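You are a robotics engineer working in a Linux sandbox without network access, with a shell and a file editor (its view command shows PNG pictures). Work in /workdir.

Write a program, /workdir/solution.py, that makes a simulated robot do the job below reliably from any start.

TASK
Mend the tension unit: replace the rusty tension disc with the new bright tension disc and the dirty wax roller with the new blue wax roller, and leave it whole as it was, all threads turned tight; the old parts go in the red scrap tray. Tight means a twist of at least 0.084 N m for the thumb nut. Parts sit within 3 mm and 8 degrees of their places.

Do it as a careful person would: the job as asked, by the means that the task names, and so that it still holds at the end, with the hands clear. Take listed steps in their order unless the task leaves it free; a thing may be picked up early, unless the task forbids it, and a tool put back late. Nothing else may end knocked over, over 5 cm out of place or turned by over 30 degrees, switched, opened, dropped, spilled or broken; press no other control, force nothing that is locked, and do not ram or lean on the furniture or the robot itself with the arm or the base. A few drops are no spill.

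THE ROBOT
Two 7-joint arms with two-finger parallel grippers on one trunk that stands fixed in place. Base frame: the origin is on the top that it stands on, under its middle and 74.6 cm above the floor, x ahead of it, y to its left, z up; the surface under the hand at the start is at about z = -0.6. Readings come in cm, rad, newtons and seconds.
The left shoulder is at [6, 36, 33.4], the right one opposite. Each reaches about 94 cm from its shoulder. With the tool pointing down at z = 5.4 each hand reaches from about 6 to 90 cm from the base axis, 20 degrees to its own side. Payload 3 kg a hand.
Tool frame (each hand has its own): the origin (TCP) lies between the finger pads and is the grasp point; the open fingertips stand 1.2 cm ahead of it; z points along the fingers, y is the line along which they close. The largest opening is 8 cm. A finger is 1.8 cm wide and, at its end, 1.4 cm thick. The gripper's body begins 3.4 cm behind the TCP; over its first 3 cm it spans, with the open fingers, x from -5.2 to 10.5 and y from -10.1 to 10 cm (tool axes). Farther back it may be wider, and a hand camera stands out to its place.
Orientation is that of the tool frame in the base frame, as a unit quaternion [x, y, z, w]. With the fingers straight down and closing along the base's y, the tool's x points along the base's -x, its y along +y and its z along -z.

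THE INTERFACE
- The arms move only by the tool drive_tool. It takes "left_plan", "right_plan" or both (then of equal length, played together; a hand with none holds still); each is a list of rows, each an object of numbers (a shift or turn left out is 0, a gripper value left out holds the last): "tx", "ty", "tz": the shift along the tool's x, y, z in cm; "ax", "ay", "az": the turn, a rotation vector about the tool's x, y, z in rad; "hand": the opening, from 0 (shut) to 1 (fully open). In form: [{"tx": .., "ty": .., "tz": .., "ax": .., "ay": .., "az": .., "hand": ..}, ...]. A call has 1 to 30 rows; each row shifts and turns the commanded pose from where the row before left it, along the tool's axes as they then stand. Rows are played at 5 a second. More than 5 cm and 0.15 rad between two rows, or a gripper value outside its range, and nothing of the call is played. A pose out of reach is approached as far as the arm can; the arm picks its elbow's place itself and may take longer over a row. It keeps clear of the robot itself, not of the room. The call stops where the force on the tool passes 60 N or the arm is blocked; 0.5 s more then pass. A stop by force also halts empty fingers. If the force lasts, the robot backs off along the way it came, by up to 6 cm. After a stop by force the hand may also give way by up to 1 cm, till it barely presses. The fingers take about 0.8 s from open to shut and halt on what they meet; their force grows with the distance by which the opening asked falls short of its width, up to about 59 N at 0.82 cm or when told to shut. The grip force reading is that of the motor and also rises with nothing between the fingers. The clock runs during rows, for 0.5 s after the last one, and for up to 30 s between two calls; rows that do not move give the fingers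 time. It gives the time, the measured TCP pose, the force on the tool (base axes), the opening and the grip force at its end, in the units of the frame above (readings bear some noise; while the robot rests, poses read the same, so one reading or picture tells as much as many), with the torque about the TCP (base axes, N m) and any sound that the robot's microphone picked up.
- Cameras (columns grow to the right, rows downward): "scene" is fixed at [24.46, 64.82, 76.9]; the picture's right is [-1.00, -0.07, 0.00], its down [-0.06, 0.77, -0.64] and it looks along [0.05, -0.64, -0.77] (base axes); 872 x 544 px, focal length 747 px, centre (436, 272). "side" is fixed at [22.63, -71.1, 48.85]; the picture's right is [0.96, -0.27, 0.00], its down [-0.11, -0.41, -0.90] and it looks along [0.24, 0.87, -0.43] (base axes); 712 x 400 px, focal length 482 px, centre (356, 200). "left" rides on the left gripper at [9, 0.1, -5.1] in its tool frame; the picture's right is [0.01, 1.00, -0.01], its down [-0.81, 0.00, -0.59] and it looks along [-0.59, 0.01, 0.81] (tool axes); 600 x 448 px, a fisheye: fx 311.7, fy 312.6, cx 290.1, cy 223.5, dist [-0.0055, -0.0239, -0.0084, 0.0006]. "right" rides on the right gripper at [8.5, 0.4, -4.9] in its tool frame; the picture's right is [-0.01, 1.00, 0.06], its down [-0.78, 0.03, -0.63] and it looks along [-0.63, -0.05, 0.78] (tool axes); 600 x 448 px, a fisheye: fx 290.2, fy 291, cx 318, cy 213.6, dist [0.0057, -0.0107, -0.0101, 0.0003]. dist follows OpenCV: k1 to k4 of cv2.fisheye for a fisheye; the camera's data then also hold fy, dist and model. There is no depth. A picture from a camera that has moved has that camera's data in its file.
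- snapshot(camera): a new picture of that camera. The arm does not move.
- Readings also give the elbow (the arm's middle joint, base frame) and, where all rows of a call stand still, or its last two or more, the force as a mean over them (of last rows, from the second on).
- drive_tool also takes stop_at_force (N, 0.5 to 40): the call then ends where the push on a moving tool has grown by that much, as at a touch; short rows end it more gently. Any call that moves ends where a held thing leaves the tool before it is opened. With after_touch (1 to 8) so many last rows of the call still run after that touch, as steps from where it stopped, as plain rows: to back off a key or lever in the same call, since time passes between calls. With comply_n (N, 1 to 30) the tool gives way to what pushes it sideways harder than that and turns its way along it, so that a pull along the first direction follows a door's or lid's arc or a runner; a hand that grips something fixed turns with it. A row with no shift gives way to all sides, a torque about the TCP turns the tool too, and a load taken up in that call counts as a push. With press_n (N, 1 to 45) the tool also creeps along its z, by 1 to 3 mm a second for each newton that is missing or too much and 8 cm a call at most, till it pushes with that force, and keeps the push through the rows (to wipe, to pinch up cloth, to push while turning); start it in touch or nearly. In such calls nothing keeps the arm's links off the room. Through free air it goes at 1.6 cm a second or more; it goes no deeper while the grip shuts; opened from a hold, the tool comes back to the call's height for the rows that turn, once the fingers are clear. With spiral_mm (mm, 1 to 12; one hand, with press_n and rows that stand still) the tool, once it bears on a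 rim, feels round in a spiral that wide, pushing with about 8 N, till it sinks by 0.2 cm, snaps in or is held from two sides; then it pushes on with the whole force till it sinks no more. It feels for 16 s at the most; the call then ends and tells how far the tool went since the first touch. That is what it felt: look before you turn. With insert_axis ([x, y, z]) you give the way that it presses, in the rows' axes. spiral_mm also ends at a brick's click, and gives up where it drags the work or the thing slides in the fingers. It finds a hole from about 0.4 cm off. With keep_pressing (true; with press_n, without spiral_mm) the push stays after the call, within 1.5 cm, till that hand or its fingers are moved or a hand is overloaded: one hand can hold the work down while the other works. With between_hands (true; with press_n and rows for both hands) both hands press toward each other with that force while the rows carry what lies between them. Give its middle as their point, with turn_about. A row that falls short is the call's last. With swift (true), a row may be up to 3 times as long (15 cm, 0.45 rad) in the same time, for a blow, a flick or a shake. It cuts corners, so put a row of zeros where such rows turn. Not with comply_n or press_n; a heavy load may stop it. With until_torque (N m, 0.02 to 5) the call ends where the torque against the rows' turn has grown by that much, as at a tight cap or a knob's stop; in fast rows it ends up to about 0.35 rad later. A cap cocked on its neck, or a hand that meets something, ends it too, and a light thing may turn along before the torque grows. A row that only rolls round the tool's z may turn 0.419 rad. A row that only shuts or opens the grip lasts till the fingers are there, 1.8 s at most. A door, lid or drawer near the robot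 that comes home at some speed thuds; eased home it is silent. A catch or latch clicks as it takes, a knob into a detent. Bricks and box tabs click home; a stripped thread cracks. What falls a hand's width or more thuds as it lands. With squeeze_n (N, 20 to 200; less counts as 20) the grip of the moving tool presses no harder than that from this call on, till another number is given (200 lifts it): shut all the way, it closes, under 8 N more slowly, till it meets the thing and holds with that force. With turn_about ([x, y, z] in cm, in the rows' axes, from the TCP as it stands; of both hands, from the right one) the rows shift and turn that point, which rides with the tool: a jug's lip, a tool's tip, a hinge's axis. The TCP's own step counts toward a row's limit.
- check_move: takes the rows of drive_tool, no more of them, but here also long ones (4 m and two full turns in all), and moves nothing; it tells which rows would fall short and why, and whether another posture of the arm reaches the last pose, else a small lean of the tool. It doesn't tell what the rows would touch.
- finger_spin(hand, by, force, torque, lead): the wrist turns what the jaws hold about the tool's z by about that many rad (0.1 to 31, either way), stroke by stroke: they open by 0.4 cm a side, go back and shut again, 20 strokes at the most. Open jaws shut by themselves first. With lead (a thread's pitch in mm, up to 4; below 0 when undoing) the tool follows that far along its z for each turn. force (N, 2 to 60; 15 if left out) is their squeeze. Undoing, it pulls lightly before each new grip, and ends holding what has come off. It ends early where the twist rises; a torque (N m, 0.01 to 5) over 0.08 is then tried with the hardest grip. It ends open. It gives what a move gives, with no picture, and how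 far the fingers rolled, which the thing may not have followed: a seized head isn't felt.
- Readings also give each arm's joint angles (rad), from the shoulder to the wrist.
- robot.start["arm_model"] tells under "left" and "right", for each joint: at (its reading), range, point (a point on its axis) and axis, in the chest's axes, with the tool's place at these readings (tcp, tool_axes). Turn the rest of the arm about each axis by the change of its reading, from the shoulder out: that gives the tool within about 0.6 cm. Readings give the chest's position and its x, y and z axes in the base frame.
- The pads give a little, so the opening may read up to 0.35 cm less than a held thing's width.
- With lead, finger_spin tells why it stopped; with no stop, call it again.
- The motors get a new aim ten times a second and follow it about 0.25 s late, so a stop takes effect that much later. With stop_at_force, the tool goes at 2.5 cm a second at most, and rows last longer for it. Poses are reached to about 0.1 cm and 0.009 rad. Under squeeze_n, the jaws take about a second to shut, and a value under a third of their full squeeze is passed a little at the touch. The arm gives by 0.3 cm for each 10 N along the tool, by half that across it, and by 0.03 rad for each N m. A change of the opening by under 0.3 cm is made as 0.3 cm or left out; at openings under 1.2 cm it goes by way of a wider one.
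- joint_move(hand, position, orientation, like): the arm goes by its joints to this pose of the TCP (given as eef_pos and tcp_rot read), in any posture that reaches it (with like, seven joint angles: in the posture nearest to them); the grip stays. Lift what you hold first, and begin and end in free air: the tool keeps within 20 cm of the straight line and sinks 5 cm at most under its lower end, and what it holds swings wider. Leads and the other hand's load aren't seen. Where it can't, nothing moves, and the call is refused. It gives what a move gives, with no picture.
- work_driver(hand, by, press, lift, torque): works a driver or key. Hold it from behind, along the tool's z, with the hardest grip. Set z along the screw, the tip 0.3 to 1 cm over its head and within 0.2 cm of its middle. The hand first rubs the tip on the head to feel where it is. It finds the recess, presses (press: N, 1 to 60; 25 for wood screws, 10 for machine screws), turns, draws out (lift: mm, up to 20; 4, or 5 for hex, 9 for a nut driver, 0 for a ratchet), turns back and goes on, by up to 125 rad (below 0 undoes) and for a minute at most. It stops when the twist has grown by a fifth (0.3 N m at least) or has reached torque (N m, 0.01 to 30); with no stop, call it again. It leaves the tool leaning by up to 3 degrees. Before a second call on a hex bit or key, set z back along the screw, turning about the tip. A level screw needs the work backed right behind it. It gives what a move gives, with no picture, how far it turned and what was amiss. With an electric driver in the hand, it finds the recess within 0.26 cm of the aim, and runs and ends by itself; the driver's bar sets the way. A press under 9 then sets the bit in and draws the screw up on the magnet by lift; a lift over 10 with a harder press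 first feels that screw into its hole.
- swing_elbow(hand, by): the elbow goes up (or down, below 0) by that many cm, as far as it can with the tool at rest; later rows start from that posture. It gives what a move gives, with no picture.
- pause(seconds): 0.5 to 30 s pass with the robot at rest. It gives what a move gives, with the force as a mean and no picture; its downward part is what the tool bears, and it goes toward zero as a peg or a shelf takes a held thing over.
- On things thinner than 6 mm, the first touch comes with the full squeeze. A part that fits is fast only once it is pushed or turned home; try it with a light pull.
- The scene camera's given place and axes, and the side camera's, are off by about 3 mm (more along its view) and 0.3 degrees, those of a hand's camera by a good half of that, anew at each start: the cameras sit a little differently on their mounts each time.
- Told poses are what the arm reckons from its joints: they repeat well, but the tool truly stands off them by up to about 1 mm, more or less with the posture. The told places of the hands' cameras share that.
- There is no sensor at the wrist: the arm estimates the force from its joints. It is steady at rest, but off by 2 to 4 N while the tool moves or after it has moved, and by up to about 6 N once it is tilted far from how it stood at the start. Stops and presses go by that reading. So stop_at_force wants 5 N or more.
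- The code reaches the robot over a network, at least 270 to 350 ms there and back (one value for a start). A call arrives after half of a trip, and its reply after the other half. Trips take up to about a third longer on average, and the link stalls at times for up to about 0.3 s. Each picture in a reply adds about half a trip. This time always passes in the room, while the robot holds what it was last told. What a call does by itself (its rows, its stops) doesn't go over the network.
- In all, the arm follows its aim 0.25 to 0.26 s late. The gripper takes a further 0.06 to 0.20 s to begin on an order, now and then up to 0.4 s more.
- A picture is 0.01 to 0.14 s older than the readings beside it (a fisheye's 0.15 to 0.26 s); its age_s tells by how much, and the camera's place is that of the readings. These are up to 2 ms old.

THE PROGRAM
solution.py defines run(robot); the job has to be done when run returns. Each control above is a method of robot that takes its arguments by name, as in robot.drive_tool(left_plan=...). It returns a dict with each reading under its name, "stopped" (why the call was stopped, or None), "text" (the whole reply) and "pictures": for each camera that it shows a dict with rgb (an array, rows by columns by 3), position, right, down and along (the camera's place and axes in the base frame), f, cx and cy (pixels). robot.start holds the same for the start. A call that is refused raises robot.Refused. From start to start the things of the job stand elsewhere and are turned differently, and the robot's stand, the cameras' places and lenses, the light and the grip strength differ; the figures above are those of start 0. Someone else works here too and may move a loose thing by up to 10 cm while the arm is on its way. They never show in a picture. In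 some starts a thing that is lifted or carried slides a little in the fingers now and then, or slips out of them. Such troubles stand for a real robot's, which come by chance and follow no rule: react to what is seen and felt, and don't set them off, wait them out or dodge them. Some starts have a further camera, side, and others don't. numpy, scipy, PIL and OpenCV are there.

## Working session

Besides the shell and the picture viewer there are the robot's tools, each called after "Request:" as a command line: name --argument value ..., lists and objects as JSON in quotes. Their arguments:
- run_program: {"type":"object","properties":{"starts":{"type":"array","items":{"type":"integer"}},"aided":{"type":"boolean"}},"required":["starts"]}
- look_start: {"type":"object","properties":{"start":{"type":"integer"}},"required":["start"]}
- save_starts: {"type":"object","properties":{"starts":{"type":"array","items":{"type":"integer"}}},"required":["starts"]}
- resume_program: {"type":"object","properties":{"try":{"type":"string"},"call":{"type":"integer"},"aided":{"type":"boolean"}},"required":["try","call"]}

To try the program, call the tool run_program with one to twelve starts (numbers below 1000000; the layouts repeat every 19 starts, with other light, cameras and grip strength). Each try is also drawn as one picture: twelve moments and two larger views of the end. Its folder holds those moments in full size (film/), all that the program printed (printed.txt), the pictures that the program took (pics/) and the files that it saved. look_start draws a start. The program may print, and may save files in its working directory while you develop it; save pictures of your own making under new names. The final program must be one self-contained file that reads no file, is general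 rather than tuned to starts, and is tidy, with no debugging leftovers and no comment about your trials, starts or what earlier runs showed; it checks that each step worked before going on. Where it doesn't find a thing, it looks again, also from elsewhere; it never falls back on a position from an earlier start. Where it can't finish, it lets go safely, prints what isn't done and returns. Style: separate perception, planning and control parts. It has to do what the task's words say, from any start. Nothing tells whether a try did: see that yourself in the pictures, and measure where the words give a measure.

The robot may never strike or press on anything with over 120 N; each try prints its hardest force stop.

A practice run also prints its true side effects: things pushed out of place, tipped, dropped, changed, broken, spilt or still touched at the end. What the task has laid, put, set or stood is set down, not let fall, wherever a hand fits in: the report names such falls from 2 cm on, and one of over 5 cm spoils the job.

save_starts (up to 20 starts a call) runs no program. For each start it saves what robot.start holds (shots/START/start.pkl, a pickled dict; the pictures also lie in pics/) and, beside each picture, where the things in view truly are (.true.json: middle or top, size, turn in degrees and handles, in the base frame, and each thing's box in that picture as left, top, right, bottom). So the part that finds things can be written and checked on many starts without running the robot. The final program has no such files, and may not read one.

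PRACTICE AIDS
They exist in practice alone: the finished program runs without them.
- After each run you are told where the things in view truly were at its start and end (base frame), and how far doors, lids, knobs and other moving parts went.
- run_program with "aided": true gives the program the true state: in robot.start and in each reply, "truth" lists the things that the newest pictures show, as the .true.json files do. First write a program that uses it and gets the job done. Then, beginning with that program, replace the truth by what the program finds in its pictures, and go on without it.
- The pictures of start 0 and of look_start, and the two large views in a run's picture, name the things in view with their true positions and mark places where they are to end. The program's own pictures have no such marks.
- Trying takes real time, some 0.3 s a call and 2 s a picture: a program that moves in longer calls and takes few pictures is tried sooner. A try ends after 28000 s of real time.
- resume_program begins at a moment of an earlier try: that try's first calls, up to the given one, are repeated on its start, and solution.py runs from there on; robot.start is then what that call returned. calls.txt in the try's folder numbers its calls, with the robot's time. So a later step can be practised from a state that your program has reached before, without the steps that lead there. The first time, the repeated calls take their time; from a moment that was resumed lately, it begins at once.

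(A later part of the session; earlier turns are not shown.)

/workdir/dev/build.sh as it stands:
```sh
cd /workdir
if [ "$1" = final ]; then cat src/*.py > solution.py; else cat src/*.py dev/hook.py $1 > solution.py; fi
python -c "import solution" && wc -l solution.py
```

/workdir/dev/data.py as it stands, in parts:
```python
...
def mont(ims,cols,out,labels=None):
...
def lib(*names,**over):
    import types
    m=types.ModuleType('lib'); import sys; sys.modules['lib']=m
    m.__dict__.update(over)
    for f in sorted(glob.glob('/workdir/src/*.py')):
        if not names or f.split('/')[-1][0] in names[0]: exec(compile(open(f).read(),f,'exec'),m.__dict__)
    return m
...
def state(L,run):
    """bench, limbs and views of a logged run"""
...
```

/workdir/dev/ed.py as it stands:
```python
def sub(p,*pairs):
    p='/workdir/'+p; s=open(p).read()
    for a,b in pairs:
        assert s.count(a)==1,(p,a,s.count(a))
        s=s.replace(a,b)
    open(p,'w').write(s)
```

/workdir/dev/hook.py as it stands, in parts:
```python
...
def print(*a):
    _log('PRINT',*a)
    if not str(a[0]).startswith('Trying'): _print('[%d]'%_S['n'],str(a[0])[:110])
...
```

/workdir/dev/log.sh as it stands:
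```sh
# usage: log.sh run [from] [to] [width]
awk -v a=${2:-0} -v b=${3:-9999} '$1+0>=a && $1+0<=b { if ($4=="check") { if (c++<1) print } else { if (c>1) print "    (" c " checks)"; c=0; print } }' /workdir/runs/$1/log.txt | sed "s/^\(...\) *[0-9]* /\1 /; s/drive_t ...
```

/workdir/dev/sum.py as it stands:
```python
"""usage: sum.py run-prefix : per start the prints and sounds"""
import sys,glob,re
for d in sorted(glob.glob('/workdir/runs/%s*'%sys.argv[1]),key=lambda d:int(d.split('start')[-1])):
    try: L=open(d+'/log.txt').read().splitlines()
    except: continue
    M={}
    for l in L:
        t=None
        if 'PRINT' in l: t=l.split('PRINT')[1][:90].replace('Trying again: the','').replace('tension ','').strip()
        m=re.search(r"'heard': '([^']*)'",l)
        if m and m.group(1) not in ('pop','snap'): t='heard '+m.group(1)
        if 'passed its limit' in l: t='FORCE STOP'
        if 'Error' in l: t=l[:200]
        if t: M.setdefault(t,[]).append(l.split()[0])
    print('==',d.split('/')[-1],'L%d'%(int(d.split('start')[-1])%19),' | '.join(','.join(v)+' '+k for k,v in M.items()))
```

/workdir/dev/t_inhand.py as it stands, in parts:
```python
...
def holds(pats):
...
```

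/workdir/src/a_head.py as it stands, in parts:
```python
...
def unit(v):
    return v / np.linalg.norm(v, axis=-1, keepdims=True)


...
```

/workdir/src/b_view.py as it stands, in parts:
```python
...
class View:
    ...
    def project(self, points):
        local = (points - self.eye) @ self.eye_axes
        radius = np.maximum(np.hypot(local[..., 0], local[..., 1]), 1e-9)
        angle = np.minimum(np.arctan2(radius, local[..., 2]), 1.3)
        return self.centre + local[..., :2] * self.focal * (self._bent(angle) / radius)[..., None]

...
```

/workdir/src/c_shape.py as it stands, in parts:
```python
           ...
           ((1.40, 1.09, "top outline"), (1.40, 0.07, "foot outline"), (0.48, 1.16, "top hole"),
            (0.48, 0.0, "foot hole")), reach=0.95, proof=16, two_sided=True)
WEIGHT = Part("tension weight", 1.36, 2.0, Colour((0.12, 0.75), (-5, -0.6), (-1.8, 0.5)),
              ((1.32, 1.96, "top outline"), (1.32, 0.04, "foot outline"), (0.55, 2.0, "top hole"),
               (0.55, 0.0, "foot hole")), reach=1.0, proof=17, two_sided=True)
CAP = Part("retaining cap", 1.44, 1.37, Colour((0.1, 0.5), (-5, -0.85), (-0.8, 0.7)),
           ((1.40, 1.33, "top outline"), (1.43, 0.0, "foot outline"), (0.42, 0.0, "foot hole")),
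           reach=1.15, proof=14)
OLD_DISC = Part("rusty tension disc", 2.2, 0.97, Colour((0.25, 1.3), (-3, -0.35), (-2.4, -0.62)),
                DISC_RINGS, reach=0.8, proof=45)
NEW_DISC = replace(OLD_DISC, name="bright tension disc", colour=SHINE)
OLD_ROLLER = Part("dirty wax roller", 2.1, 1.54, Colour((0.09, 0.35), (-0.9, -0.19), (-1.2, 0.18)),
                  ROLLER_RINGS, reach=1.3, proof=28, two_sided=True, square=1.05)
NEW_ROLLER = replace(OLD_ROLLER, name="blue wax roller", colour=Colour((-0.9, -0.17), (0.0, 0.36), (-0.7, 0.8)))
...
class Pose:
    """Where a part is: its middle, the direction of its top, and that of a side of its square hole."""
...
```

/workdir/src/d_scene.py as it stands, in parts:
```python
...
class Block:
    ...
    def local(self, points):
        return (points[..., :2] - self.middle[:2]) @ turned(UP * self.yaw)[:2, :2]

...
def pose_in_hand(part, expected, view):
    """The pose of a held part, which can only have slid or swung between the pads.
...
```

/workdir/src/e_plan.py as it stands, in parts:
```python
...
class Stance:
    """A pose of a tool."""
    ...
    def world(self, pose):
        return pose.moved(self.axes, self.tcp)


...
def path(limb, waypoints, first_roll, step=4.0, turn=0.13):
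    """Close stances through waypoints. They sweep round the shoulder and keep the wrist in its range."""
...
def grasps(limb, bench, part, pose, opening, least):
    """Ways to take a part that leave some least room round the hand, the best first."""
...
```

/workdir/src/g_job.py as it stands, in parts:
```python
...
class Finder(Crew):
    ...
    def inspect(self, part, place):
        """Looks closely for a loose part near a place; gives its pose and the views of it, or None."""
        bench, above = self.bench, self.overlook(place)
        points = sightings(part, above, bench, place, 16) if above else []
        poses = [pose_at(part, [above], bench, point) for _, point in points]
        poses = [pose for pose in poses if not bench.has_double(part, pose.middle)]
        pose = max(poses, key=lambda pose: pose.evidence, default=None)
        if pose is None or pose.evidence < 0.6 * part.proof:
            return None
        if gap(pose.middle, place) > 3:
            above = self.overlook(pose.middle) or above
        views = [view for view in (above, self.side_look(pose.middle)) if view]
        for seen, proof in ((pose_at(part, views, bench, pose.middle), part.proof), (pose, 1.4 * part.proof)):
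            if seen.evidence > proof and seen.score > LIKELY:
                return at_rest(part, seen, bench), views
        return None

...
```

```bash
cd /workdir; cat > dev/t_inhand2.py <<'E'
import sys; sys.path.insert(0,'/workdir/dev')
from data import *
from t_inhand import holds
L=lib(); E={}; cache={}
for h in holds(sys.argv[1:]):
    if h['run'] not in cache:
        try: cache={h['run']:state(L,h['run'])}
        except Exception: continue
    b,limbs,V=cache[h['run']]
    part=[p for p in vars(L).values() if isinstance(p,L.Part) and p.name==h['part']][0]
    held=L.Pose(h['looks'][0]['was'],L.unit(h['looks'][0]['ax']),scale=b.scale)
    for l in h['looks']:
        v=V[l['n']]; st=L.Stance(v.tcp,v.axes); p=L.pose_in_hand(part,st.world(held),v)
        if p.score>L.LIKELY: held=st.local(p)
        e=held.middle-l['true']; E.setdefault((h['part'],h['hand']),[]).append(e)
        if abs(e).max()>0.25 or p.score<0.46: print(h['run'],h['hand'],h['part'],l['n'],held.middle,l['true'],round(p.score,2))
for k in sorted(E):
    e=np.array(E[k]); print(k,len(e),np.median(e,0),np.percentile(abs(e),90,axis=0),abs(e).max(0))
E
(python dev/t_inhand2.py 032 > /tmp/1.txt &  python dev/t_inhand2.py 018 > /tmp/2.txt; wait); cat /tmp/1.txt /tmp/2.txt
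```

```text
032_start42 left bright tension disc 121 [-0.04  0.07  0.87] [0.33 0.   0.92] 0.6
032_start42 left bright tension disc 124 [-0.04  0.07  0.87] [ 0.3  -0.01  0.96] 0.62
('blue wax roller', 'left') 6 [0.06 0.06 0.12] [0.16 0.13 0.22] [0.17 0.15 0.23]
('blue wax roller', 'right') 8 [0.01 0.01 0.02] [0.08 0.06 0.09] [0.12 0.06 0.12]
('bright tension disc', 'left') 12 [0.08 0.09 0.07] [0.32 0.16 0.18] [0.37 0.22 0.18]
('bright tension disc', 'right') 21 [ 0.01 -0.02 -0.05] [0.09 0.12 0.13] [0.15 0.18 0.16]
('dirty wax roller', 'right') 56 [ 0.05 -0.02 -0.07] [0.09 0.08 0.13] [0.11 0.1  0.17]
('retaining cap', 'right') 26 [ 0.   -0.02 -0.05] [0.08 0.06 0.11] [0.1  0.08 0.15]
('rusty tension disc', 'right') 20 [ 0.01  0.   -0.05] [0.1  0.09 0.13] [0.11 0.1  0.15]
('tension weight', 'right') 42 [ 0.   -0.03 -0.02] [0.19 0.08 0.15] [0.22 0.17 0.18]
('thumb nut', 'right') 54 [ 0.01 -0.01 -0.03] [0.11 0.07 0.11] [0.15 0.16 0.16]
018_start33 left bright tension disc 107 [-0.04  0.    1.32] [ 0.06 -0.01  0.84] 0.6
018_start33 left bright tension disc 110 [-0.04  0.    1.32] [ 0.1  -0.01  0.88] 0.66
018_start33 left blue wax roller 278 [0.08 0.01 0.83] [ 0.11 -0.03  0.49] 0.67
018_start33 left blue wax roller 281 [0.08 0.01 0.82] [ 0.05 -0.08  0.53] 0.68
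('blue wax roller', 'left') 8 [-0.14  0.06  0.1 ] [0.19 0.14 0.3 ] [0.19 0.14 0.34]
('blue wax roller', 'right') 16 [-0.02  0.01 -0.02] [0.08 0.05 0.09] [0.09 0.06 0.11]
('bright tension disc', 'left') 8 [-0.06  0.04  0.  ] [0.11 0.08 0.45] [0.14 0.13 0.48]
('bright tension disc', 'right') 20 [ 0.   -0.01 -0.04] [0.1  0.1  0.09] [0.11 0.15 0.14]
('dirty wax roller', 'right') 20 [-0.   -0.01 -0.05] [0.1  0.06 0.11] [0.1  0.08 0.11]
('retaining cap', 'right') 41 [-0.    0.   -0.07] [0.08 0.07 0.14] [0.15 0.08 0.17]
('rusty tension disc', 'right') 20 [-0.01  0.   -0.03] [0.09 0.06 0.1 ] [0.1  0.08 0.15]
('tension weight', 'right') 44 [-0.01 -0.01 -0.02] [0.13 0.07 0.11] [0.17 0.1  0.13]
('thumb nut', 'right') 60 [ 0.03 -0.02 -0.07] [0.11 0.06 0.11] [0.16 0.15 0.18]
```

```bash
cd /workdir; cat > /tmp/e.py <<'E'
import sys,re; sys.path.insert(0,'dev')
from ed import sub
sub('src/g_job.py',("pose.evidence < 0.6 * part.proof","pose.evidence < 0.7 * part.proof"),("(pose, 1.4 * part.proof)","(pose, 2 * part.proof)"))
sub('src/c_shape.py',("proof=16","proof=12"),("proof=17","proof=12"),("proof=14","proof=10"),("proof=45","proof=31"),("proof=28","proof=20"))
E
python /tmp/e.py
cat > /tmp/a.py <<'E'
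import sys; sys.path.insert(0,'dev')
from data import *
L=lib(); np.set_printoptions(precision=2,suppress=True)
b,limbs,V=state(L,'032_start41')
p=L.Pose(np.array([31.25,11.23,1.78]),L.unit(np.array([.81,-.02,-.59])),scale=b.scale)
for slack,least in ((1.4,.25),(.7,.2),(.7,-.8)):
    for h in limbs:
        g=L.grasps(limbs[h],b,L.NEW_DISC,p,4.2+slack,least); print(h,len(g),[(x.tcp,x.axes[:,2]) for x in g[:2]])
E
python /tmp/a.py; sh dev/build.sh
```

```text
right 44 [(array([30.66, 11.25,  2.46]), array([ 0.66, -0.02, -0.75])), (array([30.65, 11.18,  2.45]), array([ 0.67,  0.05, -0.74]))]
left 35 [(array([30.95, 10.97,  2.59]), array([ 0.33,  0.29, -0.9 ])), (array([31.  , 11.24,  2.64]), array([ 0.28, -0.02, -0.96]))]
right 40 [(array([30.65, 11.18,  2.45]), array([ 0.67,  0.05, -0.74])), (array([30.66, 11.25,  2.46]), array([ 0.66, -0.02, -0.75]))]
left 29 [(array([30.78, 11.05,  2.53]), array([ 0.52,  0.2 , -0.83])), (array([30.78, 11.05,  2.53]), array([ 0.52,  0.2 , -0.83]))]
right 220 [(array([30.65, 11.18,  2.45]), array([ 0.67,  0.05, -0.74])), (array([30.66, 11.25,  2.46]), array([ 0.66, -0.02, -0.75]))]
left 194 [(array([30.78, 11.05,  2.53]), array([ 0.52,  0.2 , -0.83])), (array([30.78, 11.05,  2.53]), array([ 0.52,  0.2 , -0.83]))]
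1834 solution.py
```

Request:
run_program --starts '[30,29,21,41,43,44,45,46,47,48]' --aided true

```text
start 30: the program ran to its end; ended at 1540 s after 632 calls; force stops 0; side effects: none; picture: runs/036_start30/film.png
truly, at the start (base frame, cm): bed disc middle [31.1, 18.7, 4.2], turned -91.0 degrees; bright tension disc middle [21.3, 24.2, 0.2], turned 24.0 degrees; tension weight middle [31.1, 18.7, 5.8], turned -91.0 degrees; blue wax roller middle [31.7, 39.8, 1.6], turned -9.0 degrees; thumb nut middle [31.1, 18.7, 7.9], turned -91.0 degrees; retaining cap middle [30.9, 9.1, 6.5], turned -91.0 degrees; rusty tension disc middle [31.1, 18.7, 5.1], turned -91.0 degrees; dirty wax roller middle [30.9, 9.1, 4.7], turned -91.0 degrees; scrap top [31.0, -17.3, 0.1], turned -109.0 degrees; leaflet middle [57.3, 15.5, 13.8], turned -103.0 degrees
truly, at the end (base frame, cm): bed disc middle [31.1, 18.7, 4.2], turned -92.0 degrees; bright tension disc middle [31.2, 18.7, 5.1], turned 69.0 degrees; tension weight middle [31.1, 18.7, 5.8], turned -92.0 degrees; blue wax roller middle [31.7, 39.8, 1.6], turned -9.0 degrees; thumb nut middle [20.1, 18.7, 0.3], turned 150.0 degrees; retaining cap middle [30.9, 9.1, 6.5], turned -91.0 degrees; rusty tension disc middle [31.9, -14.7, 0.5], turned -120.0 degrees; dirty wax roller middle [30.9, 9.1, 4.7], turned -91.0 degrees; scrap top [31.0, -17.3, 0.1], turned -109.0 degrees
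[631] Stopped, as the thumb nut did not go on its post as it was held. Not done: screw the thumb nut tight; take the

start 29: the program ran to its end; ended at 1257 s after 454 calls; force stops 0; side effects: none; picture: runs/036_start29/film.png
truly, at the start (base frame, cm): bed disc middle [25.9, 17.3, 3.7], turned -85.0 degrees; bright tension disc middle [42.1, 49.7, -0.4], turned -161.0 degrees; tension weight middle [25.9, 17.3, 5.2], turned -85.0 degrees; blue wax roller middle [35.4, 39.4, -0.1], turned 175.0 degrees; thumb nut middle [25.9, 17.3, 7.2], turned -85.0 degrees; retaining cap middle [26.8, 7.9, 5.8], turned -85.0 degrees; rusty tension disc middle [25.9, 17.3, 4.5], turned -85.0 degrees; dirty wax roller middle [26.8, 7.9, 4.1], turned -85.0 degrees; scrap top [28.5, -15.7, -0.4], turned -86.0 degrees; leaflet middle [55.4, 14.3, 12.1], turned -80.0 degrees; red scrap tray middle [28.5, -15.7, 0.6], turned -86.0 degrees
truly, at the end (base frame, cm): bed disc middle [26.0, 17.3, 3.7], turned -86.0 degrees; bright tension disc middle [25.9, 17.3, 4.5], turned 93.0 degrees; tension weight middle [25.9, 17.3, 5.2], turned -85.0 degrees; blue wax roller middle [26.7, 7.9, 4.1], turned -174.0 degrees; thumb nut middle [25.9, 17.3, 7.2], turned 121.0 degrees; retaining cap middle [26.8, 7.9, 5.8], turned -85.0 degrees; rusty tension disc middle [28.3, -12.9, 0.0], turned -101.0 degrees; dirty wax roller middle [28.7, -18.5, 0.3], turned -86.0 degrees; scrap top [28.5, -15.7, -0.4], turned -86.0 degrees
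[453] The tension unit is mended.

start 21: the program ran to its end; ended at 1082 s after 398 calls; force stops 0; side effects: none; picture: runs/036_start21/film.png
truly, at the start (base frame, cm): bed disc middle [34.4, 9.9, 4.5], turned -92.0 degrees; bright tension disc middle [50.8, 34.9, 0.4], turned 107.0 degrees; tension weight middle [34.4, 9.9, 6.1], turned -92.0 degrees; blue wax roller middle [28.0, 5.6, 0.7], turned -132.0 degrees; thumb nut middle [34.4, 9.9, 8.2], turned -92.0 degrees; retaining cap middle [34.1, 0.0, 6.8], turned -92.0 degrees; rusty tension disc middle [34.4, 9.9, 5.4], turned -92.0 degrees; dirty wax roller middle [34.1, 0.0, 5.0], turned -92.0 degrees; scrap top [32.8, -24.7, 0.2], turned -86.0 degrees; leaflet middle [60.0, -8.3, 14.1], turned -84.0 degrees; red scrap tray middle [32.8, -24.7, 1.3], turned -86.0 degrees
truly, at the end (base frame, cm): bed disc middle [34.5, 9.8, 4.5], turned -92.0 degrees; bright tension disc middle [34.4, 9.9, 5.4], turned 91.0 degrees; tension weight middle [34.4, 9.9, 6.1], turned -92.0 degrees; blue wax roller middle [34.0, 0.1, 5.0], turned -92.0 degrees; thumb nut middle [34.4, 9.9, 8.2], turned 155.0 degrees; retaining cap middle [34.1, 0.0, 6.8], turned -91.0 degrees; rusty tension disc middle [32.5, -21.8, 0.7], turned -96.0 degrees; dirty wax roller middle [32.8, -27.5, 1.0], turned -77.0 degrees; scrap top [32.8, -24.7, 0.2], turned -86.0 degrees; red scrap tray middle [32.8, -24.7, 1.3], turned -86.0 degrees
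[397] The tension unit is mended.

start 41: the program ran to its end; ended at 1016 s after 349 calls; force stops 0; side effects: none; picture: runs/036_start41/film.png
truly, at the start (base frame, cm): bed disc middle [36.0, 13.1, 4.1], turned -91.0 degrees; bright tension disc middle [17.5, 26.6, 0.2], turned -59.0 degrees; tension weight middle [36.0, 13.1, 5.6], turned -91.0 degrees; blue wax roller middle [46.5, 8.3, 0.5], turned -151.0 degrees; thumb nut middle [36.0, 13.1, 7.6], turned -91.0 degrees; retaining cap middle [35.8, 3.9, 6.3], turned -91.0 degrees; rusty tension disc middle [36.0, 13.1, 4.9], turned -91.0 degrees; dirty wax roller middle [35.8, 3.9, 4.6], turned -91.0 degrees; scrap top [36.4, -20.0, 0.2], turned -79.0 degrees; leaflet middle [63.4, 1.4, 12.7], turned -91.0 degrees; red scrap tray middle [36.4, -20.0, 1.4], turned -79.0 degrees
truly, at the end (base frame, cm): bed disc middle [36.0, 13.1, 4.1], turned -91.0 degrees; bright tension disc middle [35.9, 13.1, 4.9], turned -103.0 degrees; tension weight middle [35.9, 13.1, 5.6], turned -91.0 degrees; blue wax roller middle [35.8, 3.9, 4.6], turned -91.0 degrees; thumb nut middle [36.0, 13.1, 7.6], turned -142.0 degrees; retaining cap middle [35.8, 3.9, 6.3], turned -62.0 degrees; rusty tension disc middle [36.0, -17.2, 0.6], turned -76.0 degrees; dirty wax roller middle [37.1, -22.8, 0.9], turned -76.0 degrees; scrap top [36.5, -20.0, 0.2], turned -79.0 degrees; red scrap tray middle [36.5, -20.0, 1.4], turned -79.0 degrees
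[348] The tension unit is mended.

start 43: the program ran to its end; ended at 1058 s after 388 calls; force stops 0; side effects: none; picture: runs/036_start43/film.png
truly, at the start (base frame, cm): bed disc middle [34.9, 16.1, 3.6], turned -89.0 degrees; bright tension disc middle [33.6, 31.0, 0.4], turned 47.0 degrees; tension weight middle [34.9, 16.1, 5.2], turned -89.0 degrees; blue wax roller middle [46.3, 40.3, -0.2], turned 166.0 degrees; thumb nut middle [34.9, 16.1, 7.3], turned -89.0 degrees; retaining cap middle [35.1, 6.5, 5.9], turned -89.0 degrees; rusty tension disc middle [34.9, 16.1, 4.5], turned -89.0 degrees; dirty wax roller middle [35.1, 6.5, 4.1], turned -89.0 degrees; scrap top [38.2, -19.3, -0.5], turned -76.0 degrees; leaflet middle [61.7, 4.8, 13.3], turned -77.0 degrees; red scrap tray middle [38.2, -19.3, 0.5], turned -76.0 degrees
truly, at the end (base frame, cm): bed disc middle [34.9, 16.1, 3.6], turned -88.0 degrees; bright tension disc middle [34.9, 16.1, 4.5], turned 47.0 degrees; tension weight middle [34.8, 16.1, 5.2], turned -89.0 degrees; blue wax roller middle [35.1, 6.4, 4.1], turned -179.0 degrees; thumb nut middle [34.9, 16.1, 7.3], turned 87.0 degrees; retaining cap middle [35.1, 6.5, 5.9], turned -89.0 degrees; rusty tension disc middle [37.5, -16.6, -0.1], turned -73.0 degrees; dirty wax roller middle [39.0, -22.1, 0.2], turned -71.0 degrees; scrap top [38.3, -19.3, -0.5], turned -76.0 degrees; red scrap tray middle [38.3, -19.3, 0.5], turned -76.0 degrees
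[387] The tension unit is mended.

start 44: the program ran to its end; ended at 1090 s after 383 calls; force stops 0; side effects: none; picture: runs/036_start44/film.png
truly, at the start (base frame, cm): bed disc middle [40.0, 19.8, 3.6], turned -96.0 degrees; bright tension disc middle [27.7, 23.7, -0.5], turned 153.0 degrees; tension weight middle [40.0, 19.8, 5.2], turned -96.0 degrees; blue wax roller middle [47.9, 52.3, 0.9], turned -160.0 degrees; thumb nut middle [40.0, 19.8, 7.3], turned -96.0 degrees; retaining cap middle [39.0, 10.2, 5.9], turned -96.0 degrees; rusty tension disc middle [40.0, 19.8, 4.4], turned -96.0 degrees; dirty wax roller middle [39.0, 10.2, 4.1], turned -96.0 degrees; scrap top [37.3, -16.5, -0.6], turned -83.0 degrees; leaflet middle [63.3, 6.0, 12.3], turned -82.0 degrees; red scrap tray middle [37.3, -16.5, 0.5], turned -83.0 degrees
truly, at the end (base frame, cm): bed disc middle [40.0, 19.8, 3.6], turned -96.0 degrees; bright tension disc middle [40.0, 19.8, 4.4], turned 134.0 degrees; tension weight middle [40.0, 19.8, 5.2], turned -97.0 degrees; blue wax roller middle [39.0, 10.3, 4.1], turned 83.0 degrees; thumb nut middle [40.0, 19.8, 7.3], turned 140.0 degrees; retaining cap middle [39.0, 10.2, 5.9], turned -98.0 degrees; rusty tension disc middle [36.9, -13.6, -0.1], turned -97.0 degrees; dirty wax roller middle [37.6, -19.3, 0.2], turned -96.0 degrees; scrap top [37.3, -16.5, -0.6], turned -83.0 degrees
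[382] The tension unit is mended.

start 45: the program ran to its end; ended at 1138 s after 368 calls; force stops 0; side effects: none; picture: runs/036_start45/film.png
truly, at the start (base frame, cm): bed disc middle [34.4, 17.4, 4.5], turned -95.0 degrees; bright tension disc middle [24.4, 18.5, 0.3], turned 12.0 degrees; tension weight middle [34.4, 17.4, 6.1], turned -95.0 degrees; blue wax roller middle [32.1, 48.9, 1.2], turned -89.0 degrees; thumb nut middle [34.4, 17.4, 8.3], turned -95.0 degrees; retaining cap middle [33.5, 7.5, 6.8], turned -95.0 degrees; rusty tension disc middle [34.4, 17.4, 5.4], turned -95.0 degrees; dirty wax roller middle [33.5, 7.5, 5.0], turned -95.0 degrees; scrap top [33.0, -18.8, 0.2], turned -114.0 degrees; leaflet middle [58.0, 3.4, 12.7], turned -101.0 degrees; red scrap tray middle [33.0, -18.8, 1.4], turned -114.0 degrees
truly, at the end (base frame, cm): 
[367] Stopped, as the blue wax roller is no longer where it was. Not done: fit the new roller; press the cap back on

start 46: the program ran to its end; ended at 1095 s after 390 calls; force stops 0; side effects: none; picture: runs/036_start46/film.png
truly, at the start (base frame, cm): bed disc middle [36.6, 15.6, 4.4], turned -88.0 degrees; bright tension disc middle [22.8, 29.9, 0.2], turned -154.0 degrees; tension weight middle [36.6, 15.6, 6.0], turned -88.0 degrees; blue wax roller middle [47.1, 41.2, 0.5], turned 92.0 degrees; thumb nut middle [36.6, 15.6, 8.1], turned -88.0 degrees; retaining cap middle [37.0, 5.7, 6.7], turned -88.0 degrees; rusty tension disc middle [36.6, 15.6, 5.2], turned -88.0 degrees; dirty wax roller middle [37.0, 5.7, 4.8], turned -88.0 degrees; scrap top [38.1, -17.7, 0.0], turned -95.0 degrees; leaflet middle [63.7, 8.6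, 14.0], turned -73.0 degrees; red scrap tray middle [38.1, -17.7, 1.1], turned -95.0 degrees
truly, at the end (base frame, cm): bed disc middle [36.6, 15.6, 4.4], turned -90.0 degrees; bright tension disc middle [36.6, 15.6, 5.2], turned -109.0 degrees; tension weight middle [36.6, 15.7, 6.0], turned -86.0 degrees; blue wax roller middle [37.0, 5.7, 4.8], turned 94.0 degrees; thumb nut middle [36.6, 15.6, 8.1], turned 177.0 degrees; retaining cap middle [37.0, 5.7, 6.7], turned -88.0 degrees; rusty tension disc middle [38.3, -15.0, 0.5], turned -99.0 degrees; dirty wax roller middle [37.9, -20.5, 0.8], turned -103.0 degrees; scrap top [38.1, -17.7, 0.0], turned -95.0 degrees; red scrap tray middle [38.1, -17.7, 1.1], turned -95.0 degrees
[389] The tension unit is mended.

start 47: the program ran to its end; ended at 781 s after 244 calls; force stops 0; side effects: none; picture: runs/036_start47/film.png
truly, at the start (base frame, cm): bed disc middle [35.0, 10.4, 4.2], turned -89.0 degrees; bright tension disc middle [48.9, 32.5, 0.1], turned 13.0 degrees; tension weight middle [35.0, 10.4, 5.7], turned -89.0 degrees; blue wax roller middle [43.0, 21.5, 0.4], turned 102.0 degrees; thumb nut middle [35.0, 10.4, 7.8], turned -89.0 degrees; retaining cap middle [35.2, 0.8, 6.4], turned -89.0 degrees; rusty tension disc middle [35.0, 10.4, 5.0], turned -89.0 degrees; dirty wax roller middle [35.2, 0.8, 4.6], turned -89.0 degrees; scrap top [37.6, -22.1, 0.0], turned -75.0 degrees; leaflet middle [66.5, -3.9, 11.8], turned -87.0 degrees; red scrap tray middle [37.6, -22.1, 1.2], turned -75.0 degrees
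truly, at the end (base frame, cm): bed disc middle [35.0, 10.5, 4.2], turned -91.0 degrees; bright tension disc middle [46.0, 1.4, 0.1], turned 11.0 degrees; tension weight middle [24.0, 10.4, 0.6], turned -101.0 degrees; blue wax roller middle [43.0, 21.5, 0.4], turned 102.0 degrees; thumb nut middle [45.9, 10.3, 0.2], turned -120.0 degrees; retaining cap middle [35.2, 0.8, 6.4], turned -89.0 degrees; rusty tension disc middle [36.9, -19.3, 0.5], turned -93.0 degrees; dirty wax roller middle [35.2, 0.8, 4.6], turned -89.0 degrees; scrap top [37.6, -22.1, 0.0], turned -75.0 degrees; red scrap tray middle [37.6, -22.1, 1.2], turned -75.0 degrees
[242] Stopped, as the bright tension disc is no longer where it was. Not done: fit the new disc; put the weight back

start 48: the program ran to its end; ended at 1512 s after 565 calls; force stops 0; side effects: none; picture: runs/036_start48/film.png
truly, at the start (base frame, cm): bed disc middle [25.9, 17.3, 3.7], turned -85.0 degrees; bright tension disc middle [42.1, 49.7, -0.4], turned -161.0 degrees; tension weight middle [25.9, 17.3, 5.2], turned -85.0 degrees; blue wax roller middle [35.4, 39.4, -0.1], turned 175.0 degrees; thumb nut middle [25.9, 17.3, 7.2], turned -85.0 degrees; retaining cap middle [26.8, 7.9, 5.8], turned -85.0 degrees; rusty tension disc middle [25.9, 17.3, 4.5], turned -85.0 degrees; dirty wax roller middle [26.8, 7.9, 4.1], turned -85.0 degrees; scrap top [28.5, -15.7, -0.4], turned -86.0 degrees; leaflet middle [55.4, 14.3, 12.1], turned -80.0 degrees; red scrap tray middle [28.5, -15.7, 0.6], turned -86.0 degrees
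truly, at the end (base frame, cm): bed disc middle [25.9, 17.3, 3.7], turned -85.0 degrees; bright tension disc middle [26.0, 17.2, 4.5], turned 170.0 degrees; tension weight middle [26.0, 17.2, 5.2], turned -86.0 degrees; blue wax roller middle [26.7, 7.9, 4.1], turned -175.0 degrees; thumb nut middle [25.9, 17.3, 7.2], turned 105.0 degrees; retaining cap middle [26.8, 7.9, 5.8], turned -85.0 degrees; rusty tension disc middle [28.4, -12.9, 0.0], turned -100.0 degrees; dirty wax roller middle [28.6, -18.5, 0.3], turned -85.0 degrees; scrap top [28.5, -15.7, -0.4], turned -86.0 degrees
[564] The tension unit is mended.
```

```bash
cd /workdir; python dev/sum.py 036; cat > dev/brief.sh <<'E'
sh /workdir/dev/log.sh $1 $2 $3 ${4:-175} | grep -v "^... \. [rl] {[0-9]*} .* w [78]\.[0-9]* q7" | grep -v "> inspect\|> thread_on\|> install\|pose_on_finger"
E
grep -n "> line_up" runs/036_start30/log.txt | head -4 | cut -c1-40
```

```text
== 036_start21 L2 142 bright disc is no longer where it was. | 186 right hand did not get where it was sent. | 397 The unit is mended.
== 036_start29 L10 253 thumb nut did not go on its post as it was held. | 453 The unit is mended.
== 036_start30 L11 223,319,371,423,475,527,579,631 thumb nut did not go on its post as it was held. | 255 right hand did not get where it was sent. | 259 thumb nut slipped out of the fingers. | 631 Stopped, as the thumb nut did not go on its post as it was held. Not done: screw the thum
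== 036_start41 L3 348 The unit is mended.
== 036_start43 L5 387 The unit is mended.
== 036_start44 L6 382 The unit is mended.
== 036_start45 L7 275 heard thud | 276 blue wax roller slipped out of the fingers. | 287,297,307,317,327,337,347,357,367 blue wax roller is no longer where it was. | 367 Stopped, as the blue wax roller is no longer where it was. Not done: fit the new roller;
== 036_start46 L8 118 bright disc is no longer where it was. | 389 The unit is mended.
== 036_start47 L9 126 heard thud | 127 bright disc slipped out of the fingers. | 141,151,161,171,181,220,231,242 bright disc is no longer where it was. | 210 bright disc did not go on its post as it was held. | 242 Stopped, as the bright disc is no longer where it was. Not done: fit the new disc
== 036_start48 L10 253,305,357 thumb nut did not go on its post as it was held. | 564 The unit is mended.
130:122   471   > line_up right S([31.13
167:155   529   > line_up right S([31.19
207:188   590   > line_up right S([31.2 
214:195   612   > line_up right S([31.21
```

```bash
cd /workdir; sh dev/brief.sh 036_start30 186 212 230 | sed 's/it sank and bears again or is held from two sides/SANK/; s/the right tool went since the first touch/went/'; sh dev/brief.sh 036_start30 246 260 230 | sed 's/it sank and bears again or is held from two sides/SANK/; s/the right tool went since the first touch/went/'
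```

```text
186 = in_hand thumb nut was [ 0.05 -0. 0.84] now P([ 0.05 -0.05 0.73] ax[ 0.01 -0. -1. ] q0.55 e24) TRUE [-0.07 0.05 0.83] t0
188 . r {9} [31.25 18.71 12.53] F [-1.1 1.7 0.8] Tz -0.09 w 2.67 q7 0.38 
188 > line_up right S([31.2 18.68 8.59] yaw1.05 z[-0. -0.01])
189 . r {3} [31.18 18.67 10.92] F [1.0 2.3 1.5] Tz -0.23 w 2.67 q7 0.396 
190 = in_hand thumb nut was [ 0.05 -0.05 0.73] now P([ 0.05 -0.04 0.73] ax[-0.01 0.01 -1. ] q0.53 e22) TRUE [0. 0.05 0.8 ] t1
191 . r {4} [31.26 18.72 10.28] F [1.5 2.8 0.9] Tz -0.02 w 2.67 q7 0.394 
191 = line_up S([31.21 18.66 8.6 ] yaw1.05 z[-0.01 0.01]) TRUE [31.2 18.8 9.4] t1 y-93.0 @191
192 . r {7 saf: 6.0} [31.23 18.7 9.85] F [0.3 2.3 1.6] Tz 0.12 w 2.67 q7 0.398 row 6: touch 
194 . r {5 press_n: 8 spiral_mm: 2} [31.19 18.63 9.59] F [-0.8 1.5 1.3] Tz 0.04 w 2.67 q7 0.396 row 5: SANK {went: [-0.06 -0.08 -0.24]}
195 > line_up right S([31.21 18.66 8.6 ] yaw1.05 z[-0.01 0.01])
196 . r {3} [31.2 18.67 10.99] F [1.0 0.2 -0.4] Tz -0.19 w 2.67 q7 0.375 
197 = in_hand thumb nut was [ 0.05 -0.04 0.73] now P([ 0.05 -0.07 0.74] ax[ 0. 0.02 -1. ] q0.55 e24) TRUE [0. 0.07 0.86] t1
198 . r {4} [31.24 18.7 10.29] F [0.5 0.2 1.4] Tz 0.01 w 2.67 q7 0.382 
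198 = line_up S([31.2 18.68 8.61] yaw1.05 z[-0.02 0. ]) TRUE [31.2 18.7 9.4] t1 y-94.0 @198
199 . r {7 saf: 6.0} [31.17 18.64 9.59] F [0.6 1.2 3.3] Tz -0.06 w 2.67 q7 0.391 row 7: touch 
201 . r {5 press_n: 8 spiral_mm: 3} [31.18 18.63 9.6] F [0.4 1.8 3.4] Tz 0.01 w 2.67 q7 0.37 row 5: SANK {went: [0.01 -0.01 0.01]}
202 > line_up right S([31.2 18.68 8.61] yaw1.05 z[-0.02 0. ])
203 . r {3} [31.23 18.65 11.01] F [0.0 0.4 0.8] Tz -0.12 w 2.67 q7 0.368 
204 = in_hand thumb nut was [ 0.05 -0.07 0.74] now P([ 0.05 -0.08 0.75] ax[-0.01 0.01 -1. ] q0.56 e24) TRUE [-0.02 0.08 0.89] t1
205 . r {4} [31.21 18.74 10.24] F [-0.4 -0.2 2.0] Tz 0.05 w 2.67 q7 0.386 
205 = line_up S([31.18 18.68 8.62] yaw1.05 z[-0.01 0.01]) TRUE [31.1 18.8 9.4] t1 y-95.0 @205
206 . r {7 saf: 6.0} [31.22 18.71 9.84] F [-0.2 0.2 1.4] Tz -0.11 w 2.67 q7 0.389 row 5: touch 
208 . r {5 press_n: 8 spiral_mm: 5} [31.19 18.61 9.65] F [-1.3 0.0 1.9] Tz -0.01 w 2.67 q7 0.384 row 5: SANK {went: [-0.02 -0.09 -0.21]}
210 . r {5} [31.19 18.63 11.25] F [-1.2 0.5 -0.3] Tz -0.03 w 2.67 q7 0.368 
211 . r {2} [31.18 18.63 12.4] F [-0.7 1.9 -0.1] Tz -0.22 w 2.67 q7 0.358 
211 > lay_aside right
212 = in_hand thumb nut was [ 0.05 -0.08 0.75] now P([ 0.05 -0.07 0.77] ax[-0.01 0.02 -1. ] q0.56 e24) TRUE [-0.04 0.04 0.87] t0
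246 . r {5 press_n: 8 spiral_mm: 2} [31.17 18.59 9.57] F [1.6 1.1 2.4] Tz -0.11 w 2.67 q7 0.489 row 5: SANK {went: [0.0 -0.01 0.0]}
247 > line_up right S([31.18 18.65 8.57] yaw1.05 z[-0.01 -0. ])
248 . r {3} [31.18 18.65 10.99] F [-0.7 2.3 0.4] Tz -0.08 w 2.67 q7 0.476 
249 = in_hand thumb nut was [ 0.01 -0.06 0.7 ] now P([ 0.01 -0.06 0.71] ax[ 0.01 0.02 -1. ] q0.55 e24) TRUE [-0.04 0.05 0.81] t0
250 . r {4} [31.23 18.71 10.2] F [-0.6 1.0 1.3] Tz -0.01 w 2.67 q7 0.473 
250 = line_up S([31.19 18.65 8.57] yaw1.05 z[-0.02 -0. ]) TRUE [31.1 18.8 9.4] t1 y-96.0 @250
251 . r {7 saf: 6.0} [31.19 18.65 9.59] F [-0.5 1.8 2.1] Tz -0.03 w 2.65 q7 0.48 row 6: touch 
253 . r {5 press_n: 8 spiral_mm: 3} [31.19 18.64 9.59] F [0.1 1.5 2.8] Tz -0.06 w 2.65 q7 0.48 row 5: SANK {went: [0.0 -0.01 0.0]}
254 > line_up right S([31.19 18.65 8.57] yaw1.05 z[-0.02 -0. ])
255 . r {3} [31.19 18.64 9.61] F [5.8 15.6 -28.4] Tz -0.06 w 2.65 q7 0.478 
255 PRINT Trying again: the right hand did not get where it was sent.
256 = in_hand thumb nut was [ 0.01 -0.06 0.71] now P([ 0.01 -0.05 0.75] ax[ 0.02 0.01 -1. ] q0.57 e25) TRUE [-0.02 0.07 0.86] t0
258 . r {4} [31.19 18.65 13.8] F [1.3 2.5 -1.6] Tz -0.04 w 0.0 q7 0.438 row 3: the held thing left the tool 
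259 PRINT Trying again: the thumb nut slipped out of the fingers.
```

```bash
cd /workdir; sh dev/brief.sh 036_start45 272 297; sh dev/brief.sh 036_start47 124 151;  sh dev/brief.sh 036_start47 182 221 | grep -v " \. "; sh dev/brief.sh 036_start21 180 188
```

```text
272 . l {7} [32.58 48.7 12.97] F [-0.6 1.4 -1.2] Tz 0.06 w 4.28 q7 -0.222 
272 > lay_aside left
273 = in_hand blue wax roller was [0.05 0. 0.66] now P([0.05 0.06 1.04] ax[ 0.49 -0.06 -0.87] q0.64 e33) TRUE [0. 0.01 0.67] t18
275 . l {30} [39.4 29.06 12.86] F [-0.6 0.9 -0.6] Tz 0.14 w 2.73 q7 -0.225 row 13: the held thing left the tool {heard: thud}
276 PRINT Trying again: the blue wax roller slipped out of the fingers.
279 = pose_at blue wax roller P([39.02 26.99 0.05] ax[-0.08 0.02 1. ] q0.77 e43) TRUE [32.5 48.8 12.3] t18 y-89.0 @274
283 = pose_at blue wax roller P([38.98 26.97 0.85] ax[0.02 0.02 1. ] q0.52 e31) TRUE [32.5 48.8 12.3] t18 y-89.0 @274
283 = inspect (P([38.98 26.97 0.69] ax[ 0. -0. 1.] q0.52 e31),(V279,V283)) TRUE [32.5 48.8 12.3] t18 y-89.0 @274
284 > reach_for right blue wax roller S([38.98 26.97 1.35] yaw0.52 z[-0. 0.])
285 . r {7} [39.02 27.01 12.94] F [-2.0 0.9 -0.8] Tz -0.01 w 6.48 q7 0.895 
286 . r {18 saf: 10} [38.92 27.02 4.17] F [-0.6 1.8 1.5] Tz -0.02 w 5.67 q7 0.923 
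287 PRINT Trying again: the blue wax roller is no longer where it was.
290 = pose_at blue wax roller P([39.11 27. 0.75] ax[-0.01 -0.04 1. ] q0.72 e41) TRUE [32.5 48.8 12.3] t18 y-89.0 @274
293 = pose_at blue wax roller P([39.09 26.97 0.6 ] ax[0.01 0.01 1. ] q0.69 e44) TRUE [32.5 48.8 12.3] t18 y-89.0 @274
293 = inspect (P([39.09 26.97 0.69] ax[-0. -0. 1.] q0.69 e44),(V290,V293)) TRUE [32.5 48.8 12.3] t18 y-89.0 @274
294 > reach_for right blue wax roller S([39.09 26.97 1.35] yaw0.52 z[0. 0.])
295 . r {21} [39.08 26.9 12.98] F [-2.5 1.0 0.0] Tz 0.1 w 6.48 q7 0.852 
296 . r {18 saf: 10} [39.11 26.91 4.16] F [-2.3 0.7 0.7] Tz 0.2 w 5.7 q7 0.883 
297 PRINT Trying again: the blue wax roller is no longer where it was.
124 = in_hand bright disc was [0.02 0. 0.93] now P([0.02 0.18 1.02] ax[ 0. 0. -1.] q0.61 e74) TRUE [ 0.12 -0.02 1.02] t0
126 . l {17} [47.16 4.57 12.36] F [0.3 1.0 -0.2] Tz 0.13 w 1.86 q7 0.035 row 15: the held thing left the tool {heard: thud}
127 PRINT Trying again: the bright disc slipped out of the fingers.
128 . l {21} [35.97 58.04 35.97] F [0.9 -2.6 -1.6] Tz -0.01 w 0.0 q7 -0.478 
131 = pose_at bright disc P([50.05 9.36 0.94] ax[-0.01 -0.29 0.96] q0.51 e53) TRUE [50.0 9.5 0.1] t180 y-19.0 @131
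131 = pose_at bright disc P([35.76 10.14 5.37] ax[ 0.75 -0.51 0.41] q0.45 e43) TRUE [50.0 9.5 0.1] t180 y-19.0 @131
131 = pose_at bright disc P([39.48 -4.19 1.15] ax[-0.75 0.26 0.61] q0.27 e13) TRUE [50.0 9.5 0.1] t180 y-19.0 @131
131 = pose_at bright disc P([39.44 13.51 0.36] ax[-0.95 0.04 0.32] q0.45 e21) TRUE [50.0 9.5 0.1] t180 y-19.0 @131
137 = pose_at bright disc P([49.95 9.73 -0.7 ] ax[-0.02 0.04 1. ] q0.47 e47) TRUE [50.0 9.5 0.1] t180 y-19.0 @137
137 = inspect (P([49.95 9.73 0.19] ax[-0. 0. 1.] q0.47 e47),(V134,V137)) TRUE [50.0 9.5 0.1] t180 y-19.0 @137
138 > reach_for right bright disc S([49.95 9.73 1.07] yaw0.26 z[ 0. -0.])
139 . r {15} [49.96 9.74 12.39] F [-0.3 2.2 1.0] Tz 0.01 w 5.74 q7 0.745 
140 . r {18 saf: 10} [49.95 9.72 3.94] F [-0.8 0.2 1.3] Tz -0.07 w 5.74 q7 0.787 
141 PRINT Trying again: the bright disc is no longer where it was.
144 = pose_at bright disc P([49.95 9.76 -1.46] ax[ 0.13 -0.07 0.99] q0.58 e63) TRUE [50.0 9.5 0.1] t180 y-19.0 @144
144 = pose_at bright disc P([36.16 10.35 5.33] ax[0.04 0.02 1. ] q0.43 e38) TRUE [50.0 9.5 0.1] t180 y-19.0 @144
144 = pose_at bright disc P([38.15 26.72 0.13] ax[-0.06 -0.24 -0.97] q0.21 e0) TRUE [50.0 9.5 0.1] t180 y-19.0 @144
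144 = pose_at bright disc P([39.14 11.47 0.06] ax[ 0.89 0.03 -0.46] q0.44 e20) TRUE [50.0 9.5 0.1] t180 y-19.0 @144
147 = pose_at bright disc P([49.95 9.72 -0.68] ax[-0.01 0.04 1. ] q0.48 e48) TRUE [50.0 9.5 0.1] t180 y-19.0 @147
147 = inspect (P([49.95 9.72 0.19] ax[-0. 0. 1.] q0.48 e48),(V144,V147)) TRUE [50.0 9.5 0.1] t180 y-19.0 @147
148 > reach_for right bright disc S([49.95 9.72 1.07] yaw0.26 z[ 0. -0.])
149 . r {15} [49.99 9.7 12.46] F [-0.8 0.9 2.2] Tz 0.01 w 5.8 q7 0.721 
150 . r {18 saf: 10} [49.99 9.74 3.87] F [0.0 1.5 1.4] Tz 0.17 w 5.8 q7 0.775 
151 PRINT Trying again: the bright disc is no longer where it was.
184 = pose_at bright disc P([50.02 9.62 -0.17] ax[ 0.23 -0.17 0.96] q0.54 e59) TRUE [50.0 9.5 0.1] t180 y-19.0 @184
184 = pose_at bright disc P([35.94 10.3 5. ] ax[ 0.85 -0.06 0.53] q0.37 e26) TRUE [50.0 9.5 0.1] t180 y-19.0 @184
187 = pose_at bright disc P([49.99 9.72 -0.62] ax[0.17 0.03 0.98] q0.46 e46) TRUE [50.0 9.5 0.1] t180 y-19.0 @187
187 = inspect (P([49.99 9.72 0.57] ax[0.17 0.03 0.98] q0.46 e46),(V184,V187)) TRUE [50.0 9.5 0.1] t180 y-19.0 @187
188 > reach_for right bright disc S([50.14 9.75 1.44] yaw0.26 z[-0.17 -0.03])
193 = reach_for P([49.97 9.45 0.19] ax[-0. 0. 1.] q0.42 e38) TRUE [50.0 9.5 0.1] t180 y-19.0 @193
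193 > take right bright disc
196 = in_hand bright disc was [0.06 0. 0.92] now P([ 0.06 -0.05 1.2 ] ax[ 0.12 0.02 -0.99] q0.32 e22) TRUE [-0.02 -0.06 1.05] t180
198 > lay_aside right
199 = in_hand bright disc was [ 0.06 -0. 0.92] now P([ 0.06 -0.02 1.2 ] ax[ 0.14 0.01 -0.99] q0.31 e21) TRUE [-0.02 -0.06 1.05] t180
202 = in_hand bright disc was [0.06 0. 0.92] now P([ 0.06 -0.04 1.19] ax[ 0.14 0.02 -0.99] q0.33 e23) TRUE [ 0.02 -0.01 1.02] t179
210 PRINT Trying again: the bright disc did not go on its post as it was held.
213 = pose_at bright disc P([46. 1.47 0.22] ax[-0.24 -0.29 0.93] q0.57 e64) TRUE [46.0 1.4 0.1] t180 y11.0 @213
213 = pose_at bright disc P([35.69 9.87 5.45] ax[ 0.62 -0.71 0.33] q0.47 e48) TRUE [46.0 1.4 0.1] t180 y11.0 @213
213 = pose_at bright disc P([46.06 10.83 -0.54] ax[ 0.11 -0.88 0.46] q0.40 e35) TRUE [46.0 1.4 0.1] t180 y11.0 @213
213 = pose_at bright disc P([38.84 13.13 0.15] ax[-0.9 -0.02 0.44] q0.39 e16) TRUE [46.0 1.4 0.1] t180 y11.0 @213
216 = pose_at bright disc P([46.01 1.48 0.12] ax[-0.23 -0.29 0.93] q0.49 e50) TRUE [46.0 1.4 0.1] t180 y11.0 @216
216 = inspect (P([46.01 1.48 0.96] ax[-0.23 -0.29 0.93] q0.49 e50),(V213,V216)) TRUE [46.0 1.4 0.1] t180 y11.0 @216
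217 > reach_for right bright disc S([45.81 1.23 1.78] yaw-2.59 z[0.23 0.29])
220 PRINT Trying again: the bright disc is no longer where it was.
180 . check right hand would fall short: row 4 5 (row 4: the arm would meet the other arm; short by 1.6 cm and 0.122 rad; another posture of the arm reaches the last pose)
183 = pose_at weight P([23.42 19.08 0.49] ax[-0. -0.1 1. ] q0.88 e41) TRUE [23.3 18.9 0.9] t0 y-107.0 @183
186 . joint_move r {position: [24.42 20.240000000000002 36.0] like: [0.25 -0.265 0.154 2.271 0.045 1.136 0.379] orientation: [-0.5867886720677424 0.8097401153042719 0.0 0.0]} 
186 PRINT Trying again: the right hand did not get where it was sent.
```

```bash
cd /workdir; cat > /tmp/a.py <<'E'
import sys; sys.path.insert(0,'dev')
from data import *
L=lib(); np.set_printoptions(precision=2,suppress=True)
ims=[];lab=[]
none=L.replace(L.NEW_DISC,rings=((2.2,0.9,'crease'),),height=0.1,radius=0.01)
def crop(v,p,half):
    import cv2
    u,w=v.project(np.array(p)); k=330/(2*half); M=np.array([[-k,0,165+k*u],[0,-k,165+k*w]])
    return cv2.warpAffine(v.rgb,M,(330,330),flags=cv2.INTER_CUBIC).clip(0,255).astype(np.uint8)
b,limbs,V=state(L,'036_start45')
for n,h in ((279,70),(283,70),(287,110),(297,110)): ims.append(crop(V[n],[39,27,.7],h)); lab.append(n)
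b,limbs,V=state(L,'036_start47')
for n,h in ((131,55),(137,55),(141,80),(196,100)): ims.append(crop(V[n],V[n].rec['truth']['bright tension disc']['centre'],h)); lab.append(n)
for n,h in ((213,55),(216,55),(220,80),(202,100)): ims.append(crop(V[n],V[n].rec['truth']['bright tension disc']['centre'],h)); lab.append(n)
mont(ims,4,'v/t.png',lab)
E
python /tmp/a.py
```

```text
(no output)
```

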